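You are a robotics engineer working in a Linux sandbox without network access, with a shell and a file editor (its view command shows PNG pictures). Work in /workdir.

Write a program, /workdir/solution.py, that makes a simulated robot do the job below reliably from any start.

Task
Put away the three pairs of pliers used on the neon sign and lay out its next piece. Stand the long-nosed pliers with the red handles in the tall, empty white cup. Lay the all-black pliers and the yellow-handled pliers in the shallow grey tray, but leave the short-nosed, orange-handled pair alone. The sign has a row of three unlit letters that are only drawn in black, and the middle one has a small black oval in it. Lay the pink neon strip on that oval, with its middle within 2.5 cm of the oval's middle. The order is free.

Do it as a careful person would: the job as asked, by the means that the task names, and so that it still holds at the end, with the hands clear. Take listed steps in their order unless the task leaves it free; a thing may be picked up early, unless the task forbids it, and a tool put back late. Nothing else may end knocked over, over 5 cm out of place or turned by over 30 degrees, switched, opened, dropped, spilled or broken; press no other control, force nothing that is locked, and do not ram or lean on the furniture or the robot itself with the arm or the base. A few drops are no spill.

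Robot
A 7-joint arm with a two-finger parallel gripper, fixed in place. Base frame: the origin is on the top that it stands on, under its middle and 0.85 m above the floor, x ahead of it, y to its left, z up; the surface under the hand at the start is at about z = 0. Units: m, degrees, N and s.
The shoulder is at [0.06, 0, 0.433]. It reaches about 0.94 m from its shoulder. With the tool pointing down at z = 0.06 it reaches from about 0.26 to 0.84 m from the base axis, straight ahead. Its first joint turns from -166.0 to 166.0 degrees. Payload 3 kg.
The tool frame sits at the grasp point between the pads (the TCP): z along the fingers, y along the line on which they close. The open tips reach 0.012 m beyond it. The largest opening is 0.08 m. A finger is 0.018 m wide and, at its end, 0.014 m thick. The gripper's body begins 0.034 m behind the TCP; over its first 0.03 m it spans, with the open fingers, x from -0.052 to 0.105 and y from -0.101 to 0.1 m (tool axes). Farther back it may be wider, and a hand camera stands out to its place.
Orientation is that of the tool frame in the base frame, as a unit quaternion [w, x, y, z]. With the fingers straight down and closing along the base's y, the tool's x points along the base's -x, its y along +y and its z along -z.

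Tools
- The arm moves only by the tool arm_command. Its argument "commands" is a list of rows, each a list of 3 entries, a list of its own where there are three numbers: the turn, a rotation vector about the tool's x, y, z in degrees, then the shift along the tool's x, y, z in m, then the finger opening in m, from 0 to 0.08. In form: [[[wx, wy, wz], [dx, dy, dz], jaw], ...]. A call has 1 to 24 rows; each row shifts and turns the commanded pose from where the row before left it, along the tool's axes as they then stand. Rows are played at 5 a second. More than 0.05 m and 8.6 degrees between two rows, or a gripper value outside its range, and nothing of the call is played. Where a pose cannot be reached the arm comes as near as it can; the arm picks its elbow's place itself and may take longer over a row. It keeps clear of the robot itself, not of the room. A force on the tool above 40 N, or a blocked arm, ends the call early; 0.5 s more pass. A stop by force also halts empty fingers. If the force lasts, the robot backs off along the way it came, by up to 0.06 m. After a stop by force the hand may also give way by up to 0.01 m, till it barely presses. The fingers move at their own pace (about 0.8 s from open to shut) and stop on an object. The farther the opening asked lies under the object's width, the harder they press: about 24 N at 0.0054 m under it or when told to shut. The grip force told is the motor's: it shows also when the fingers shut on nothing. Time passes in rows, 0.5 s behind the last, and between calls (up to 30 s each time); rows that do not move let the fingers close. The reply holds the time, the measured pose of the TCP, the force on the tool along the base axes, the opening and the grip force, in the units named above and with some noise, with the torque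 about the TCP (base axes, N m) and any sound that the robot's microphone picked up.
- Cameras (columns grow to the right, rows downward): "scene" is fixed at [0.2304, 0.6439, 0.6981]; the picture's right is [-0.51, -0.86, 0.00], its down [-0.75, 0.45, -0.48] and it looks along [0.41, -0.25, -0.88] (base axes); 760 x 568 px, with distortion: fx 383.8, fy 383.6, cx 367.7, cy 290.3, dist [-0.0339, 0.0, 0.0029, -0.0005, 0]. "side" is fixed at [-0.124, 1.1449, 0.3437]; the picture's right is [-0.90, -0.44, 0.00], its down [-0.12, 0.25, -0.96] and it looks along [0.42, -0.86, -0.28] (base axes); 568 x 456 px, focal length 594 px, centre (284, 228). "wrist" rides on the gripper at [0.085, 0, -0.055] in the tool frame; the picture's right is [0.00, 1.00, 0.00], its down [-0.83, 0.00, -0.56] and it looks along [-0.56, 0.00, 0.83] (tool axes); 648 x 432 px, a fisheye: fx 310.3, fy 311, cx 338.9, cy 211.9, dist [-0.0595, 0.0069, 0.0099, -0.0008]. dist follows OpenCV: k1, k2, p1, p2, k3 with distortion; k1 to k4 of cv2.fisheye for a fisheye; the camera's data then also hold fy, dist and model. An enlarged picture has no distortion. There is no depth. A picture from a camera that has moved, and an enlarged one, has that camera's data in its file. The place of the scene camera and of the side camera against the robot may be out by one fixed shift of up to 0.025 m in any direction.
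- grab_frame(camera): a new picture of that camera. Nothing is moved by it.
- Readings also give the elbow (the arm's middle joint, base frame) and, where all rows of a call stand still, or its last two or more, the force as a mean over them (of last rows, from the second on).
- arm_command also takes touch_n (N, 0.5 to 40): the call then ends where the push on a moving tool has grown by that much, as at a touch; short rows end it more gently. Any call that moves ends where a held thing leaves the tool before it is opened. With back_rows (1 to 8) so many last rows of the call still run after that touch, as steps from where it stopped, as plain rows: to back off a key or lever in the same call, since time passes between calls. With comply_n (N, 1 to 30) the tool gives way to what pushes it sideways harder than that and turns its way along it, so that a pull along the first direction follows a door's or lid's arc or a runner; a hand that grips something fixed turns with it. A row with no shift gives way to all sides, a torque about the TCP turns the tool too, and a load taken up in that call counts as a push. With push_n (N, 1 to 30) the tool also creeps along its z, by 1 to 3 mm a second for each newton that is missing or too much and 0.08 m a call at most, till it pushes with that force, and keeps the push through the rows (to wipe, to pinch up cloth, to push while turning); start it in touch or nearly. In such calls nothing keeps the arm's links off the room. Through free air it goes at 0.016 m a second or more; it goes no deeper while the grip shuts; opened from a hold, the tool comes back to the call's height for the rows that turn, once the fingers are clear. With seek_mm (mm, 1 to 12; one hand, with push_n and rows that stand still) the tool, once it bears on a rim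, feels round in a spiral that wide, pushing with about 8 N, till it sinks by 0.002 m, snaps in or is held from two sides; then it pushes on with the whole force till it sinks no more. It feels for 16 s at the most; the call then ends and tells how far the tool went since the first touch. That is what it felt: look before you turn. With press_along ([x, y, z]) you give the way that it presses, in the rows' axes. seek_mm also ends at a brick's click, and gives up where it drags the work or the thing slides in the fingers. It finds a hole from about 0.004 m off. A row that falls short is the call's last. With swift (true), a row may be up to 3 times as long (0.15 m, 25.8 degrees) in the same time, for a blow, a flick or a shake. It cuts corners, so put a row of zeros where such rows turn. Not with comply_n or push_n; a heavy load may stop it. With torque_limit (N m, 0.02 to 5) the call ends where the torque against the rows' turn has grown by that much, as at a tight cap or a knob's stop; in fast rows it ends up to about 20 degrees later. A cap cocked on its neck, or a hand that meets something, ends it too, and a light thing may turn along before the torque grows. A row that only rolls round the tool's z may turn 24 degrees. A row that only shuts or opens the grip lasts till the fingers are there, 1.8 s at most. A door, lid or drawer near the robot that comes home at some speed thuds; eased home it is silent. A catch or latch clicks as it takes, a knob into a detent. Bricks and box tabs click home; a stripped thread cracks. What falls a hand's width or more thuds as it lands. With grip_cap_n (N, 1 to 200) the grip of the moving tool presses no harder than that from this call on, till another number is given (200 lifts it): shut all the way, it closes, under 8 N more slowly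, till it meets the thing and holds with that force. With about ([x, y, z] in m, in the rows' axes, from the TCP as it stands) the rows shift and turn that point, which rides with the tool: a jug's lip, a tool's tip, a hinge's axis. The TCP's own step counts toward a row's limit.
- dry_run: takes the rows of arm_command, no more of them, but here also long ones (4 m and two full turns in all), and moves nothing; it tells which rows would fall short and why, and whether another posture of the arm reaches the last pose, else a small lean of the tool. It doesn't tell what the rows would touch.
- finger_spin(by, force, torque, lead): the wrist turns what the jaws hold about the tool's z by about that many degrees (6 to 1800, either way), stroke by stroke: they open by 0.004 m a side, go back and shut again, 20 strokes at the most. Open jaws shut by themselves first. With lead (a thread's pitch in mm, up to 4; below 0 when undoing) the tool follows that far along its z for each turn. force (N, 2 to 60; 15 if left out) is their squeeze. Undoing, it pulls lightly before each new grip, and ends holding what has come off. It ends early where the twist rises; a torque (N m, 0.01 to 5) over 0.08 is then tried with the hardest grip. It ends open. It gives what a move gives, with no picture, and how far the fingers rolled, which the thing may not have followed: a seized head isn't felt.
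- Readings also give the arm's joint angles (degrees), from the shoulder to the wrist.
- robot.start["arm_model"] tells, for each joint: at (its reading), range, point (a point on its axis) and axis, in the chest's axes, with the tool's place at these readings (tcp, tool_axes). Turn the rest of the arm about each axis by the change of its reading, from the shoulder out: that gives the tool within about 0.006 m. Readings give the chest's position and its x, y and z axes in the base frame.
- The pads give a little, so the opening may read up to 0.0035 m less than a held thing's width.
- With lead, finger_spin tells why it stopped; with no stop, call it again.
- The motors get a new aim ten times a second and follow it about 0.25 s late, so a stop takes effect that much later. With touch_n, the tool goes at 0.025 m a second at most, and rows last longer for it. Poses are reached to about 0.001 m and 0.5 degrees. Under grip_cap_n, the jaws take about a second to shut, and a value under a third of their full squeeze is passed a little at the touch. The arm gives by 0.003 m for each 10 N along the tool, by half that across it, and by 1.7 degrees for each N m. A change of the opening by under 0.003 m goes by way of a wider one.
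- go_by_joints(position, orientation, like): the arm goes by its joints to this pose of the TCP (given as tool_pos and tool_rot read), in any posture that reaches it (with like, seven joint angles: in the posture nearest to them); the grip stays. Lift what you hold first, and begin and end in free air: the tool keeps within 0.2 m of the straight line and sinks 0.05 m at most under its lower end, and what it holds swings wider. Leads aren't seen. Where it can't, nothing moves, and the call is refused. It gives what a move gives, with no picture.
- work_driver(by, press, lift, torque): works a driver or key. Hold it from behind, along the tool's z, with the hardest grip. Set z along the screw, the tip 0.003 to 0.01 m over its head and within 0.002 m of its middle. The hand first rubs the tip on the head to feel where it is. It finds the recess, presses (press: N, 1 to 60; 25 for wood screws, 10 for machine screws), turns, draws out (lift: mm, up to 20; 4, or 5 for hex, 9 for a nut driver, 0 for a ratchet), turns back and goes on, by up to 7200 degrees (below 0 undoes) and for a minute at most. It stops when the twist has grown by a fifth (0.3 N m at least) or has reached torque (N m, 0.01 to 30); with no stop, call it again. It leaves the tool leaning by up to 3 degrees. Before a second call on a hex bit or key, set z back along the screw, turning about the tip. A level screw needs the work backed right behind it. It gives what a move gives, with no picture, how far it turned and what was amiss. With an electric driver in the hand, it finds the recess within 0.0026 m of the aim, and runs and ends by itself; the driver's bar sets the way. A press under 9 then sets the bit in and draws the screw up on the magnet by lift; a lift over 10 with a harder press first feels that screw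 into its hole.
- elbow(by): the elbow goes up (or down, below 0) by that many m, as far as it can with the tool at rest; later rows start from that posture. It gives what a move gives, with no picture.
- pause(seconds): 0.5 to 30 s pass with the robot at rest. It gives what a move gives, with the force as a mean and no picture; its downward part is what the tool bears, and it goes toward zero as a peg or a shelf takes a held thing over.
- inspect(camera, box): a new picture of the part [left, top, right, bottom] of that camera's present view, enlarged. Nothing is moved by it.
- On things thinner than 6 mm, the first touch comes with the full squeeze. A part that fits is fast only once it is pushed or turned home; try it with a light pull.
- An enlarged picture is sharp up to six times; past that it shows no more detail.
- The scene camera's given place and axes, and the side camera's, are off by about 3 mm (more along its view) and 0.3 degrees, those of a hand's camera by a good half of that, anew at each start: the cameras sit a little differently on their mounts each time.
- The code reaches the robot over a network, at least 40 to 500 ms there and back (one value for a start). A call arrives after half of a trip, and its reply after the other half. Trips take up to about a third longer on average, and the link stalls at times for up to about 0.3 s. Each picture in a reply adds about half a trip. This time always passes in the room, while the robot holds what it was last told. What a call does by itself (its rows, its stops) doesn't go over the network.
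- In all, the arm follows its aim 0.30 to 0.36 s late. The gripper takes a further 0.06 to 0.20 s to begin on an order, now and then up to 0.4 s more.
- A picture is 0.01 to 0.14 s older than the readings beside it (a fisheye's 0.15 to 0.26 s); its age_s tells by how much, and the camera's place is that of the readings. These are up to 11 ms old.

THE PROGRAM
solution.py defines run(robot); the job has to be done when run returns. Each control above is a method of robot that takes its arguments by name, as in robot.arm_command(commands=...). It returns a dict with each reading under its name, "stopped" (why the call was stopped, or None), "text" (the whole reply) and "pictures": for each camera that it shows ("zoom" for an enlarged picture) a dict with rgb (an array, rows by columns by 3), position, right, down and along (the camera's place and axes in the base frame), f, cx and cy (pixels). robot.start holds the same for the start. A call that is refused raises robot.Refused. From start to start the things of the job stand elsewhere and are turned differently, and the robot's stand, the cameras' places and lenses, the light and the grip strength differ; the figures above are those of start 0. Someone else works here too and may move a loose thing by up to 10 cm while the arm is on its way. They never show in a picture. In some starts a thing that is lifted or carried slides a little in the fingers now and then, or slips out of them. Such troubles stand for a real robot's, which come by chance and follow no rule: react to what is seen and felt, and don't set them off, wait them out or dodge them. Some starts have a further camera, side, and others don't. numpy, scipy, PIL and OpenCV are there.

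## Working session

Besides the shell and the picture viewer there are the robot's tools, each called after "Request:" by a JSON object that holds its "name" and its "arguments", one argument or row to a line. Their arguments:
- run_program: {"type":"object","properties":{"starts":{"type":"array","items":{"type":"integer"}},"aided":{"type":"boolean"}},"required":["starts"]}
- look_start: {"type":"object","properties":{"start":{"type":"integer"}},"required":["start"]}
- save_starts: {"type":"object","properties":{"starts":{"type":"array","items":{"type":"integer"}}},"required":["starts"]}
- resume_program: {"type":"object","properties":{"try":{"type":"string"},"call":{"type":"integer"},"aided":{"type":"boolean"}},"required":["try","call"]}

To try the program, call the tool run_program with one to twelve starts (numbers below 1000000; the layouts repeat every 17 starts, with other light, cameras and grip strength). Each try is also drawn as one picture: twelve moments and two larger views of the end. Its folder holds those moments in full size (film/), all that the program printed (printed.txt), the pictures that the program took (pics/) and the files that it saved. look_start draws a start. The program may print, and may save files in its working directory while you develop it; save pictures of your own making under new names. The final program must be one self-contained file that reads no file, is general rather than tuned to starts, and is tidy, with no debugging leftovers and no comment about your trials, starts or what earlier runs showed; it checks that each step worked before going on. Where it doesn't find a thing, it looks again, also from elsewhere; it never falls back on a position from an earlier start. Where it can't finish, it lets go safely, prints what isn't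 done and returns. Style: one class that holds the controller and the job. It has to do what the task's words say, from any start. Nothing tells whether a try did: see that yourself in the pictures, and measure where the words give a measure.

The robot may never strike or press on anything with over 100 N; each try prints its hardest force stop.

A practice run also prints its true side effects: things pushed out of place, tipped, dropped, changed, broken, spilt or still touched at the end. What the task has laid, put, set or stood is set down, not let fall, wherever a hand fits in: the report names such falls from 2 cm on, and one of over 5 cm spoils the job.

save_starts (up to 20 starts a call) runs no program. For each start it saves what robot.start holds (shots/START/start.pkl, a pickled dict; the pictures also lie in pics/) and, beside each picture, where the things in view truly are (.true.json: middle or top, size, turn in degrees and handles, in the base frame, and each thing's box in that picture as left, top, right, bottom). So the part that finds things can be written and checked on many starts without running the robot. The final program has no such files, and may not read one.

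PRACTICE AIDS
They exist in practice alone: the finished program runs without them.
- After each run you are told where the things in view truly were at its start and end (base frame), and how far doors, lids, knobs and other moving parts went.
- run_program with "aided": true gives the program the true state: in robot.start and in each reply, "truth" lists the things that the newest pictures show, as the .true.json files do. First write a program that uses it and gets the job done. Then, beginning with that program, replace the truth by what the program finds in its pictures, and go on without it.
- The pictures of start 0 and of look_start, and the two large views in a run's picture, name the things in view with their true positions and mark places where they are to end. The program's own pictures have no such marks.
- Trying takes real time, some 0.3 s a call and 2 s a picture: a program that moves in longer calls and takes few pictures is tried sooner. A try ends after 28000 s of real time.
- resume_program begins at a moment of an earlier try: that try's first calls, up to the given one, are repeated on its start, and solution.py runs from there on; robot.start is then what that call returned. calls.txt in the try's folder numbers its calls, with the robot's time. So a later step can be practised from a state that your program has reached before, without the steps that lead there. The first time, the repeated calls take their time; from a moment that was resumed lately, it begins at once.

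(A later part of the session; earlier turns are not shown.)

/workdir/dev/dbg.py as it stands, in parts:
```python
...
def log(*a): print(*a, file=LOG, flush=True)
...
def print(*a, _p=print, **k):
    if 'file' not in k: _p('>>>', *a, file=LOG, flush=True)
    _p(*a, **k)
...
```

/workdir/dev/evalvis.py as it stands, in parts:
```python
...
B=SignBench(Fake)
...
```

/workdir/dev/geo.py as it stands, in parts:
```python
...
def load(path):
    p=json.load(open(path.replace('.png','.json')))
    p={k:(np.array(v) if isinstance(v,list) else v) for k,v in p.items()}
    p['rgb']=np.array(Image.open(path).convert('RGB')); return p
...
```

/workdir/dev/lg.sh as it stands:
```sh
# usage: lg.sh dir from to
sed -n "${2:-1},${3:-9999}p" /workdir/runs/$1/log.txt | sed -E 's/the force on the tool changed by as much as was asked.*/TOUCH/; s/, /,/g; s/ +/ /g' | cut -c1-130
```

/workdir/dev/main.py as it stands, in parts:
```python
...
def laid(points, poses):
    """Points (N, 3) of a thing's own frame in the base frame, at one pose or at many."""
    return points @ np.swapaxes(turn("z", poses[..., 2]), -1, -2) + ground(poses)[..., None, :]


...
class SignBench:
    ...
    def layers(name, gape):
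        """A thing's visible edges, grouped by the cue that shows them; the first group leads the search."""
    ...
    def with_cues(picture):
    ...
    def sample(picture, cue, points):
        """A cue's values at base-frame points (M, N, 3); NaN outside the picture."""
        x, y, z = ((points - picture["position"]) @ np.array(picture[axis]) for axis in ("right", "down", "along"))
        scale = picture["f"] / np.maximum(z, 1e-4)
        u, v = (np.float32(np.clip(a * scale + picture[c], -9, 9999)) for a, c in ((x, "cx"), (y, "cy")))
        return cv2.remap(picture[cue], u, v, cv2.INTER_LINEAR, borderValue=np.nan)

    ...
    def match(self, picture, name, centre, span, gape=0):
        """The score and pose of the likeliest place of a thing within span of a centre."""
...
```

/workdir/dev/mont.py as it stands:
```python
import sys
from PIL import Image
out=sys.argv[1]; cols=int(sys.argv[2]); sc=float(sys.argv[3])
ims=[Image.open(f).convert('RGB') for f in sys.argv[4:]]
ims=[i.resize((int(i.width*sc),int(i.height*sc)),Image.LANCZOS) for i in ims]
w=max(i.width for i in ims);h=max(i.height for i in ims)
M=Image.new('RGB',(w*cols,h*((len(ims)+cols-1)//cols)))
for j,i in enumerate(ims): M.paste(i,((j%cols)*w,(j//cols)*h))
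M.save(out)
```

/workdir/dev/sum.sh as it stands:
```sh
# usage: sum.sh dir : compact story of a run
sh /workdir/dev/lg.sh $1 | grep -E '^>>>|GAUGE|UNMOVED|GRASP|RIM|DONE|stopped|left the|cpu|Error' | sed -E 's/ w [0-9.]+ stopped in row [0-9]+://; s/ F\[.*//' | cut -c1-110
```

Request:
{"name": "run_program", "arguments": {
  "starts": [0,5],
  "aided": true
}}

```text
start 0: the program ran to its end; ended at 263 s after 143 calls; force stops 0; side effects: none; picture: runs/010_start0/film.png
truly, at the start (base frame, m): long nose pliers middle [0.45, 0.006, 0.009], turned -104.0 degrees; white pen cup top [0.163, 0.507, 0.004], turned 41.0 degrees; black side pliers middle [0.528, -0.007, 0.009], turned 87.0 degrees; tray for cut strokes top [0.412, 0.65, 0.003], turned 90.0 degrees; yellow and black pliers middle [0.578, -0.079, 0.009], turned 113.0 degrees; pink neon piece middle [0.397, 0.328, 0.01], turned 90.0 degrees; upper letter outline top [0.485, 0.193, 0.004], turned 90.0 degrees; glue bottle middle [0.65, 0.0, 0.044], turned 110.0 degrees; moving handle of the long nose pliers middle [0.471, 0.022, 0.009], turned to 0.0 degrees (shut 0.0, open 32.0); longer bendable neon piece middle [0.666, 0.132, 0.01], turned 84.0 degrees; moving handle of the black side pliers middle [0.51, -0.006, 0.009], turned to 0.0 degrees (shut 0.0, open 32.0); segment middle [0.667, 0.145, 0.01], turned to 0.0 degrees (shut -60.0, open 60.0); neon sign middle [0.622, 0.176, 0.008], turned 90.0 degrees; segment middle [0.668, 0.155, 0.01], turned to 0.0 degrees (shut -60.0, open 60.0); segment middle [0.669, 0.165, 0.01], turned to 0.0 degrees (shut -60.0, open 60.0); moving handle of the yellow and black pliers middle [0.563, -0.092, 0.009], turned to -0.0 degrees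 (shut 0.0, open 32.0)
truly, at the end (base frame, m): long nose pliers middle [0.156, 0.502, 0.082], turned -23.0 degrees; white pen cup top [0.165, 0.506, 0.004], turned 41.0 degrees; black side pliers middle [0.443, 0.625, 0.009], turned 28.0 degrees; tray for cut strokes top [0.412, 0.65, 0.003], turned 90.0 degrees; yellow and black pliers middle [0.363, 0.667, 0.009], turned 59.0 degrees; pink neon piece middle [0.5, 0.174, 0.01], turned 33.0 degrees; upper letter outline top [0.485, 0.193, 0.004], turned 90.0 degrees; moving handle of the long nose pliers middle [0.153, 0.52, 0.1], turned to -0.0 degrees (shut 0.0, open 32.0); moving handle of the yellow and black pliers middle [0.343, 0.672, 0.009], turned to -0.0 degrees (shut 0.0, open 32.0); marker pen middle [0.23, 0.8, 0.009], turned 170.0 degrees; moving handle of the black side pliers middle [0.434, 0.642, 0.009], turned to 0.0 degrees (shut 0.0, open 32.0); length of soft neon flex middle [0.186, 0.24, 0.005]
truly, parts that move: moving handle of the long nose pliers turns from 0 (shut) to 32 (open) degrees: 0 at the start, 0 to 0 on the way, -0 at the end; moving handle of the black side pliers turns from 0 (shut) to 32 (open) degrees: 0 at the start, 0 to 0 on the way, 0 at the end; segment turns from -60 (shut) to 60 (open) degrees: 0 at the start, 0 to 0 on the way, 0 at the end; segment turns from -60 (shut) to 60 (open) degrees: 0 at the start, 0 to 0 on the way, 0 at the end; segment turns from -60 (shut) to 60 (open) degrees: 0 at the start, 0 to 0 on the way, 0 at the end; moving handle of the yellow and black pliers turns from 0 (shut) to 32 (open) degrees: -0 at the start, -0 to -0 on the way, -0 at the end; segment turns from -60 (shut) to 60 (open) degrees: -0 at the start, -0 to -0 on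 the way, -0 at the end; segment turns from -60 (shut) to 60 (open) degrees: -0 at the start, -0 to -0 on the way, -0 at the end
All done.

start 5: the program ran to its end; ended at 705 s after 401 calls; force stops 0; side effects: none; picture: runs/010_start5/film.png
truly, at the start (base frame, m): long nose pliers middle [0.322, -0.314, 0.009], turned -149.0 degrees; white pen cup top [0.348, 0.387, 0.004], turned 135.0 degrees; black side pliers middle [0.368, -0.379, 0.009], turned 42.0 degrees; tray for cut strokes top [0.751, 0.168, 0.003], turned 45.0 degrees; yellow and black pliers middle [0.353, -0.465, 0.009], turned 68.0 degrees; pink neon piece middle [0.512, -0.049, 0.01], turned 45.0 degrees; upper letter outline top [0.479, -0.207, 0.004], turned 45.0 degrees; moving handle of the long nose pliers middle [0.348, -0.317, 0.009], turned to 0.0 degrees (shut 0.0, open 32.0); moving handle of the black side pliers middle [0.356, -0.365, 0.009], turned to 0.0 degrees (shut 0.0, open 32.0); soldering iron middle [0.124, -0.439, 0.107], turned -99.0 degrees; glue bottle middle [0.46, -0.46, 0.044], turned 65.0 degrees; moving handle of the yellow and black pliers middle [0.333, -0.463, 0.009], turned to -0.0 degrees (shut 0.0, open 32.0); longer bendable neon piece middle [0.564, -0.377, 0.01], turned 39.0 degrees; segment middle [0.574, -0.37, 0.01], turned to 0.0 degrees (shut -60.0, open 60.0); neon sign middle [0.564, -0.315, 0.008], turned 45.0 degrees; segment middle [0.581, -0.363, 0.01], turned to 0.0 degrees (shut -60.0, open 60.0)
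truly, at the end (base frame, m): long nose pliers middle [0.338, 0.391, 0.083], turned -52.0 degrees; white pen cup top [0.348, 0.387, 0.004], turned 135.0 degrees; black side pliers middle [0.609, -0.134, 0.009], turned 50.0 degrees; tray for cut strokes top [0.751, 0.168, 0.003], turned 45.0 degrees; yellow and black pliers middle [0.723, 0.219, 0.009], turned 49.0 degrees; pink neon piece middle [0.468, -0.23, 0.01], turned -12.0 degrees; upper letter outline top [0.479, -0.207, 0.004], turned 45.0 degrees; moving handle of the long nose pliers middle [0.346, 0.408, 0.102], turned to 1.1 degrees (shut 0.0, open 32.0)
truly, parts that move: moving handle of the long nose pliers turns from 0 (shut) to 32 (open) degrees: 0 at the start, 0 to 1.1 on the way, 1.1 at the end; moving handle of the black side pliers turns from 0 (shut) to 32 (open) degrees: 0 at the start, 0 to 5.4 on the way, 3.2 at the end; moving handle of the yellow and black pliers turns from 0 (shut) to 32 (open) degrees: -0 at the start, -0 to -0 on the way, -0 at the end; segment turns from -60 (shut) to 60 (open) degrees: 0 at the start, 0 to 0 on the way, 0 at the end; segment turns from -60 (shut) to 60 (open) degrees: 0 at the start, 0 to 0 on the way, 0 at the end; segment turns from -60 (shut) to 60 (open) degrees: 0 at the start, 0 to 0 on the way, 0 at the end; segment turns from -60 (shut) to 60 (open) degrees: -0 at the start, -0 to -0 on the way, -0 at the end; segment turns from -60 (shut) to 60 (open) degrees: -0 at the start, -0 to -0 on the way, -0 at the end
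black pliers into the tray: it slipped out of the fingers
black pliers into the tray: the fingers did not get round it
black pliers into the tray: nothing like the black one was found
yellow pliers into the tray: it slipped out of the fingers
black pliers into the tray: nothing like the black one was found
black pliers into the tray: nothing like the black one was found
Not done: black pliers into the tray
```

```bash
cd /workdir && sh dev/sum.sh 010_start0; echo; sh dev/lg.sh 010_start5 | awk '/GRASP black/{f=1} f' | head -n 75 | cut -c1-125
```

```text
 GRASP black [-0.05,0.0,0.0,0.0533,0.017]
#23 arm t=56.7 [0.5234,0.0067,0.0164] TOUCH
 GAUGE black [0.78,0.8] [-0.05,0.0,0.0,0.0489,0.0175] [0.0003,0.0,0.0,0.0,0.0]
 UNMOVED tray True
#32 arm t=77.2 [0.4515,0.638,0.0175] TOUCH
 DONE? black True
 GRASP yellow [-0.028,0.0,0.0,0.0595,0.017]
#51 arm t=109.0 [0.5719,-0.0729,0.0164] TOUCH
 GAUGE yellow [0.74,0.75] [-0.028,0.0,0.0,0.053,0.0175] [-0.0016,0.0,0.0,0.0,0.0]
 UNMOVED tray True
#61 arm t=131.1 [0.3633,0.6793,0.0173] TOUCH
 DONE? yellow True
 GRASP red [-0.087,180.0,25.0,0.0575,0.017]
#81 arm t=160.9 [0.472,0.0688,0.0189] TOUCH
 GAUGE red [0.8,0.87] [-0.087,180.0,25.0,0.053,0.0202] [-0.0039,0.0,0.0,0.0,0.0]
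 RIM 0.42
#94 arm t=189.6 [0.1812,0.4985,0.157] TOUCH
 DONE? red True
 GRASP pink [0.0,0.0,0.0,0.024,0.017]
#113 arm t=220.3 [0.3992,0.3328,0.0164] TOUCH
 GAUGE pink [0.79,0.82] [0.0,0.0,0.0,0.0196,0.0173] [0.0084,0.0,0.0,0.0,0.0]
 UNMOVED letter True
 GAUGE pink [0.8,0.81] [0.0084,0.0,0.0,0.0196,0.0173] [-0.0004,0.0,0.0,0.0,0.0]
 UNMOVED letter True
#125 arm t=241.5 [0.5042,0.1748,0.0173] TOUCH
 DONE? pink True
 DONE? pink True
 DONE? black True
 DONE? yellow True
 DONE? red True
>>> All done.
cpu 34.964219142

 GRASP black [-0.05,0.0,0.0,0.0533,0.017]
#17 go_ t=44.6 [0.3732,-0.3657,0.1377] w 0.08 [-50.8,23.9,1.1,139.4,-1.3,16.5,-91.1]
#18 arm t=45.5 [0.3739,-0.3648,0.1102] w 0.08 
#20 PIC
 match black 0 0.64 [0.4112,-0.3318,43.0069,0.0]
 match black 7 0.41 [0.4122,-0.3134,28.4448,7.0]
 match black 15 0.42 [0.4011,-0.3106,39.2459,15.0]
 match black 25 0.51 [0.4124,-0.3262,32.454,25.0]
 match black 36 0.43 [0.4046,-0.3451,21.9391,36.0]
 tubes 331
#21 arm t=48.6 [0.3748,-0.3671,0.1001] w 0.0527 
#22 arm t=52.1 [0.3753,-0.3663,0.0353] w 0.0527 
#23 arm t=55.9 [0.3756,-0.3648,0.0165] w 0.0527 stopped in row 16: TOUCH F[-0.1,0.1,-0.1] 
#24 arm t=56.8 [0.3762,-0.3651,0.018] w 0.0527 
#25 arm t=58.5 [0.3762,-0.3651,0.0181] w 0.0363 
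 TRUE black [0.369,-0.381,0.009,41.0,0.0] rel 0.0197
#26 arm t=60.0 [0.3746,-0.3649,0.0474] w 0.0363 
 TRUE black [0.368,-0.38,0.038,41.0,0.0] rel 0.019
#27 arm t=61.5 [0.3758,-0.3641,0.1088] w 0.0363 
 TRUE black [0.369,-0.379,0.1,41.0,0.0] rel 0.0186
#28 arm t=65.1 [0.6279,-0.0482,0.1118] w 0.0002 stopped in row 15: the held thing left the tool F[0.2,0.8,-1.5] 
 TRUE black [0.521,-0.178,0.009,18.0,0.0] rel 0.1971
>>> black pliers into the tray: it slipped out of the fingers
#29 arm t=67.2 [0.6276,-0.0505,0.1118] w 0.0797 
#30 arm t=68.1 [0.6269,-0.0508,0.1376] w 0.0797 
#31 go_ t=70.0 [0.6525,-0.0499,0.2491] w 0.0797 [-4.4,31.8,-0.5,98.4,0.2,70.0,-0.2]
#33 PIC
 match black 0 0.79 [0.5769,-0.1496,17.549,0.0]
 match black 7 0.50 [0.5758,-0.149,21.8386,7.0]
 match black 15 0.53 [0.6527,-0.1468,30.2254,15.0]
 match black 25 0.59 [0.4942,-0.1479,207.3237,25.0]
 match black 36 0.58 [0.6357,-0.1664,19.5987,36.0]
 match pink 0 0.91 [0.5136,-0.0491,44.4573,0.0]
 GRASP black [-0.05,0.0,0.0,0.0533,0.017]
#34 go_ t=76.2 [0.5292,-0.1648,0.1383] w 0.0797 [-20.4,25.3,0.9,136.2,-0.7,18.5,-36.3]
#35 arm t=77.1 [0.5279,-0.1673,0.1101] w 0.0797 
#37 PIC
 match black 0 0.61 [0.5793,-0.1523,18.5447,0.0]
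 match black 7 0.45 [0.5632,-0.1587,13.8384,7.0]
 match black 15 0.39 [0.5662,-0.1633,7.3143,15.0]
 match black 25 0.40 [0.5792,-0.1522,6.2411,25.0]
 match black 36 0.38 [0.5844,-0.1462,0.7907,36.0]
 tubes 767
#38 arm t=81.0 [0.5319,-0.1672,0.0999] w 0.0536 
#39 arm t=84.3 [0.5343,-0.166,0.0341] w 0.0536 
 TRUE black [0.606,-0.137,0.009,52.0,0.0] rel 0.0813
#40 arm t=88.0 [0.531,-0.1692,0.0165] w 0.0534 stopped in row 16: TOUCH F[-0.4,-0.7,1.6] 
#41 arm t=88.9 [0.5315,-0.1696,0.0174] w 0.0537 
#42 arm t=90.8 [0.5315,-0.1699,0.0173] w 0.0 
 TRUE black [0.609,-0.134,0.009,50.0,0.0] rel 0.0858
#43 arm t=92.5 [0.5315,-0.1699,0.0173] w 0.0536 
#44 arm t=93.8 [0.5314,-0.1684,0.0377] w 0.0536 
#45 arm t=94.9 [0.5313,-0.1704,0.1093] w 0.0536 
>>> black pliers into the tray: the fingers did not get round it
#46 arm t=96.6 [0.5314,-0.1705,0.1093] w 0.0799 
#47 arm t=97.5 [0.5327,-0.1714,0.1386] w 0.0799 
#48 go_ t=99.5 [0.6027,-0.159,0.2493] w 0.0799 [-15.3,27.1,-1.1,106.2,0.4,66.7,-0.2]
#50 PIC
 match black 0 0.61 [0.6481,-0.0777,48.1116,0.0]
 match black 7 0.59 [0.6391,-0.0876,48.2405,7.0]
 match black 15 0.55 [0.5681,-0.0054,24.9528,15.0]
 match black 25 0.55 [0.6216,-0.0112,20.0114,25.0]
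 match black 36 0.47 [0.5895,-0.0069,31.15,36.0]
#51 go_ t=104.0 [0.6013,-0.1408,0.2495] w 0.0799 [-11.2,23.8,0.1,112.2,-14.6,60.5,-30.8]
#53 PIC
 match black 0 0.70 [0.6446,-0.0825,51.0297,0.0]
 match black 7 0.64 [0.6485,-0.0798,50.459,7.0]
 match black 15 0.61 [0.5652,-0.0061,25.5774,15.0]
 match black 25 0.58 [0.6223,-0.0116,20.1818,25.0]
 match black 36 0.52 [0.5936,-0.0093,29.3806,36.0]
#54 go_ t=109.0 [0.4578,-0.3983,0.5394] w 0.0799 [-43.9,14.8,-1.5,80.6,0.5,104.5,-0.4]
#56 PIC
 match black 0 0.80 [0.6408,-0.0832,50.3836,0.0]
#57 go_ t=113.0 [0.6224,0.0004,0.5388] w 0.0799 [-0.3,14.9,0.5,80.5,-0.3,104.8,0.3]
#59 PIC
```

```bash
cd /workdir && ls runs/010_start5/pics | head -30 | tr '\n' ' '; grep -n "inspect" runs/010_start5/calls.txt | head -12 | cut -c1-100
```

```text
000_scene.json 000_scene.png 000_side.json 000_side.png 000_wrist.json 000_wrist.png 003_zoom.json 003_zoom.png 007_zoom.json 007_zoom.png 011_zoom.json 011_zoom.png 015_zoom.json 015_zoom.png 021_zoom.json 021_zoom.png 026_zoom.json 026_zoom.png 043_zoom.json 043_zoom.png 048_zoom.json 048_zoom.png 064_zoom.json 064_zoom.png 068_zoom.json 068_zoom.png 072_zoom.json 072_zoom.png 075_zoom.json 075_zoom.png 3:3 4.2 s inspect
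6:6 12.2 s inspect
9:9 20.2 s inspect
12:12 28.1 s inspect
16:16 39.7 s inspect
20:20 46.6 s inspect
33:33 71.1 s inspect
37:37 78.2 s inspect
50:50 100.7 s inspect
53:53 105.1 s inspect
56:56 110.1 s inspect
59:59 114.1 s inspect
```

```bash
cd /workdir && P=runs/010_start5/pics; python3 dev/mont.py dev/a.png 2 1 $P/026_zoom.png $P/048_zoom.png $P/064_zoom.png $P/068_zoom.png
```

```text
(no output)
```

View /workdir/dev/a.png

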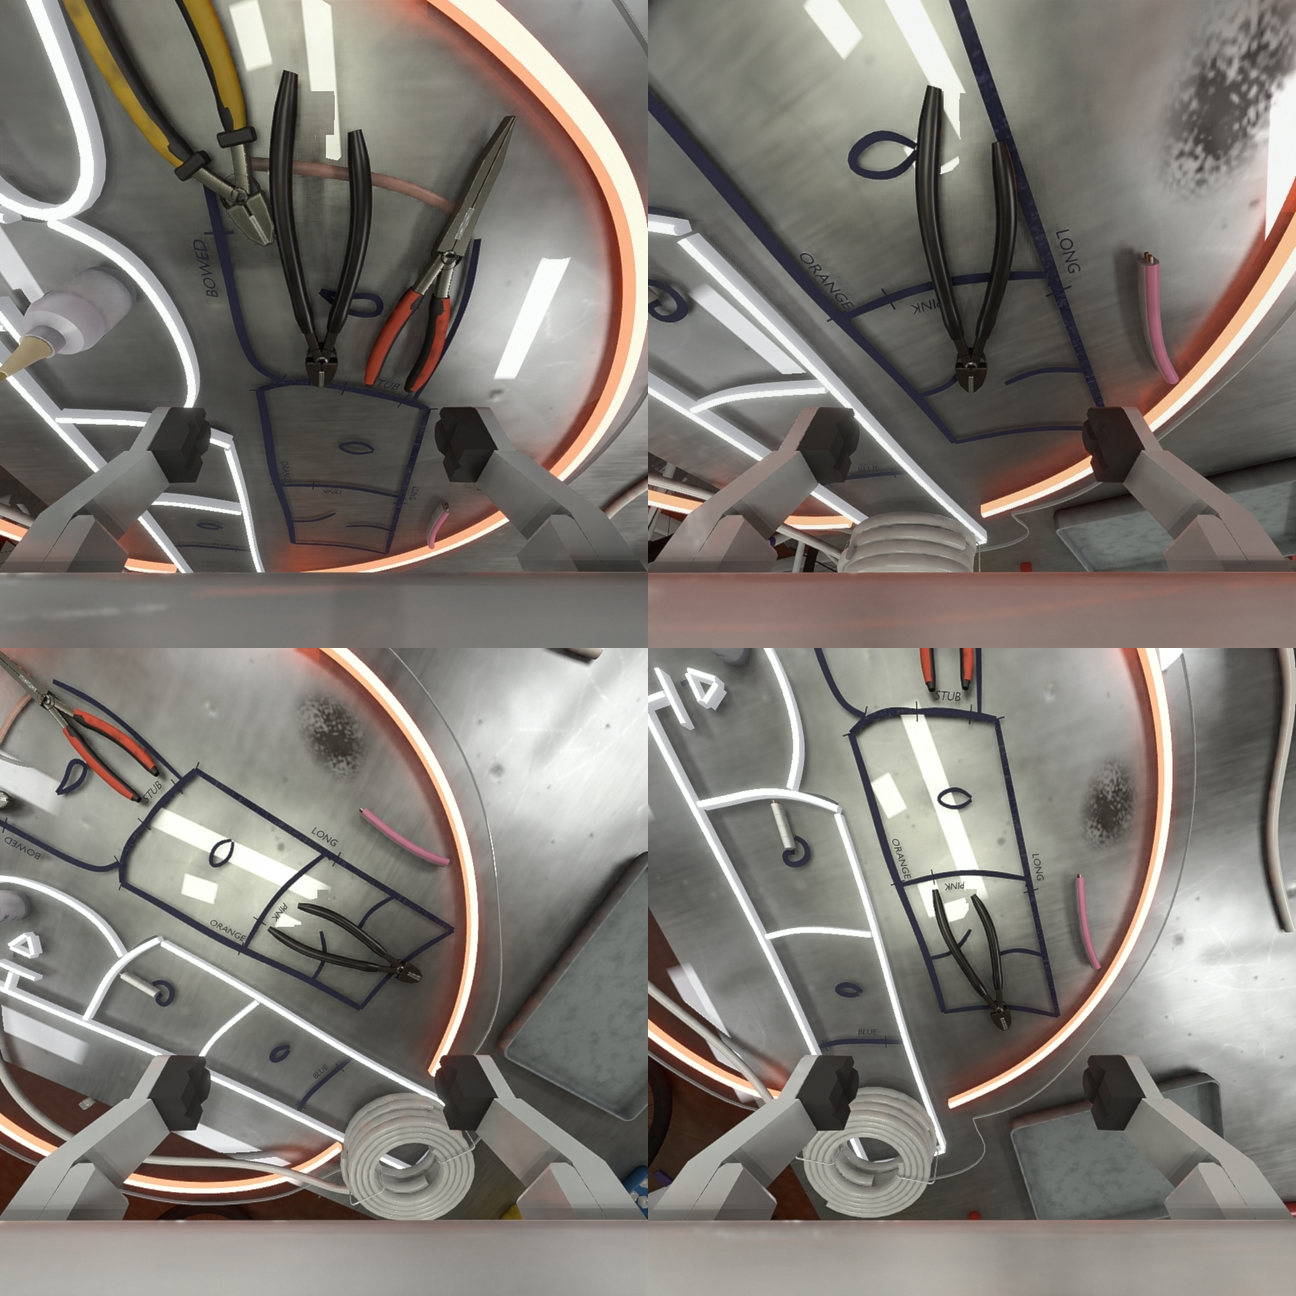

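```bash
cd /workdir && cat dev/geo.py | head -30; cat > dev/data.py <<'EOF'
import re,glob,json,pickle,os,numpy as np
from geo import load
OFF={'black':((0.528,-0.007,87),(0.524,0.055,88.2)),'yellow':((0.578,-0.079,113),(0.56,-0.051,110.8)),'red':((0.45,0.006,-104),(0.453,-0.016,-101.6)),'pink':((0.397,0.328,90),(0.397,0.328,90)),'tray':((0.412,0.65,90),(0.412,0.65,0)),'cup':((0,0,0),(0,0,0))}
def own(name,v):
    (cx,cy,cyaw),(px,py,pyaw)=OFF[name]; a=np.radians(v[3]-cyaw); d=np.array([px-cx,py-cy])
    return np.array([v[0]+d[0]*np.cos(a)-d[1]*np.sin(a),v[1]+d[0]*np.sin(a)+d[1]*np.cos(a),pyaw+v[3]-cyaw,v[2],v[4]])
def shots(run):
    """(path, truths, call number, width)"""
    pics=sorted(glob.glob(f'/workdir/runs/{run}/pics/*zoom.png'),key=lambda f:int(os.path.basename(f).split('_')[0]));T={};out=[];k=0;w=0.08
    for line in open(f'/workdir/runs/{run}/log.txt'):
        m=re.match(r'\s+TRUE (\w+) (\[.*?\])',line)
        if m:
            T[m[1]]=own(m[1],json.loads(m[2]))
            if out and last=='pic': out[-1][1][m[1]]=T[m[1]]
            continue
        m=re.match(r'#(\d+) PIC',line); last='pic' if m else ''
        if m and k<len(pics): out.append((pics[k],dict(T),int(m[1]),w)); k+=1
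        m=re.search(r' w ([\d.]+)',line)
        if m: w=float(m[1])
    return out
def inview(p,xyz,margin=30):
    d=np.array(xyz)-p['position'];z=d@p['along']
    u,v=d@p['right']/z*p['f']+p['cx'],d@p['down']/z*p['f']+p['cy']
    return z>0 and margin<u<648-margin and margin<v<540
EOF
cd dev; python3 -c "
from data import *
for r in ['010_start0','010_start5','009_start0','009_start11','009_start5','008_start11']:
    s=shots(r); print(r,len(s),len(glob.glob(f'/workdir/runs/{r}/pics/*zoom.png')), s[5][1].get('black'))
"
```

```text
import numpy as np, cv2, json, pickle
from PIL import Image
def load(path):
    p=json.load(open(path.replace('.png','.json')))
    p={k:(np.array(v) if isinstance(v,list) else v) for k,v in p.items()}
    p['rgb']=np.array(Image.open(path).convert('RGB')); return p
def project(p,P):
    P=np.asarray(P,float); d=P-p['position']
    x=d@p['right'];y=d@p['down'];z=d@p['along']
    m=p.get('model')
    if m=='fisheye':
        r=np.hypot(x,y)+1e-12; th=np.arctan2(r,z); k=p['dist']
        s=th*(1+k[0]*th**2+k[1]*th**4+k[2]*th**6+k[3]*th**8)/r; a=x*s;b=y*s
    else:
        z=np.where(z>1e-3,z,np.nan); a=x/z;b=y/z
        if m=='radial':
            k=p['dist'];r2=a*a+b*b;g=1+k[0]*r2+k[1]*r2**2+k[4]*r2**3
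            a,b=a*g+2*k[2]*a*b+k[3]*(r2+2*a*a),b*g+k[2]*(r2+2*b*b)+2*k[3]*a*b
    return np.stack([p['f']*a+p['cx'],p.get('fy',p['f'])*b+p['cy']],-1)
def ray(p,uv):
    uv=np.array(uv,float).reshape(-1,1,2)
    K=np.array([[p['f'],0,p['cx']],[0,p.get('fy',p['f']),p['cy']],[0,0,1]])
    m=p.get('model')
    if m=='fisheye': n=cv2.fisheye.undistortPoints(uv,K,np.array(p['dist'],float))
    else: n=cv2.undistortPoints(uv,K,np.array(p['dist'],float) if m else None)
    n=n.reshape(-1,2)
    d=n[:,:1]*p['right']+n[:,1:]*p['down']+p['along']; return d/np.linalg.norm(d,axis=1,keepdims=True)
def onplane(p,uv,z):
    d=ray(p,uv); return p['position']+d*((z-p['position'][2])/d[:,2:])
def ortho(p,c,yaw,size,res,z):
010_start0 25 25 [5.24e-01 5.50e-02 8.82e+01 9.00e-03 0.00e+00]
010_start5 104 104 [ 4.09012193e-01 -3.32330952e-01  4.32000000e+01  9.00000000e-03
  0.00000000e+00]
009_start0 113 113 [5.24e-01 5.50e-02 8.82e+01 9.00e-03 0.00e+00]
009_start11 34 34 [5.24e-01 1.55e-01 8.82e+01 9.00e-03 0.00e+00]
009_start5 49 49 [ 4.09012193e-01 -3.32330952e-01  4.32000000e+01  9.00000000e-03
  0.00000000e+00]
008_start11 63 63 [5.24e-01 1.55e-01 8.82e+01 9.00e-03 0.00e+00]
```

```bash
cd /workdir/dev && cat > over.py <<'EOF'
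import sys
from data import *
from evalvis import B
from main import *
def ortho(p,pose,z,res=0.0003,xr=(-.165,.075),yr=(-.045,.045)):
    x,y=np.meshgrid(np.arange(*xr,res),np.arange(yr[1],yr[0],-res))
    P=laid(np.c_[x.ravel(),y.ravel(),np.full(x.size,z)],pose).reshape(x.shape+(3,))
    return np.uint8(np.nan_to_num(np.dstack([B.sample({**p,'c':np.float32(p['rgb'][...,k])},'c',P) for k in range(3)])))
if __name__=='__main__':
  rows=[]
  for run,calls in (('010_start5',(16,20,37)),('010_start0',(16,20)),('009_start11',(20,))):
    for f,T,n,w in shots(run):
        if n in calls:
            p=B.with_cues(load(f)); pose=np.r_[T['black'][:3],0]
            im=ortho(p,pose,0.01); im=np.uint8(255*(im/255)**0.6)
            for l in B.layers('black',0):
                for q in l.points: cv2.circle(im,(int((q[0]+.165)/.0003),int((.045-q[1])/.0003)),1,(255,0,0),-1)
            rows.append(im)
  im=np.vstack([np.hstack(rows[k:k+2]) for k in range(0,len(rows),2)])
  cv2.imwrite('a.png',im[...,::-1])
EOF
OMP_NUM_THREADS=1 python3 over.py
```

```text
(no output)
```

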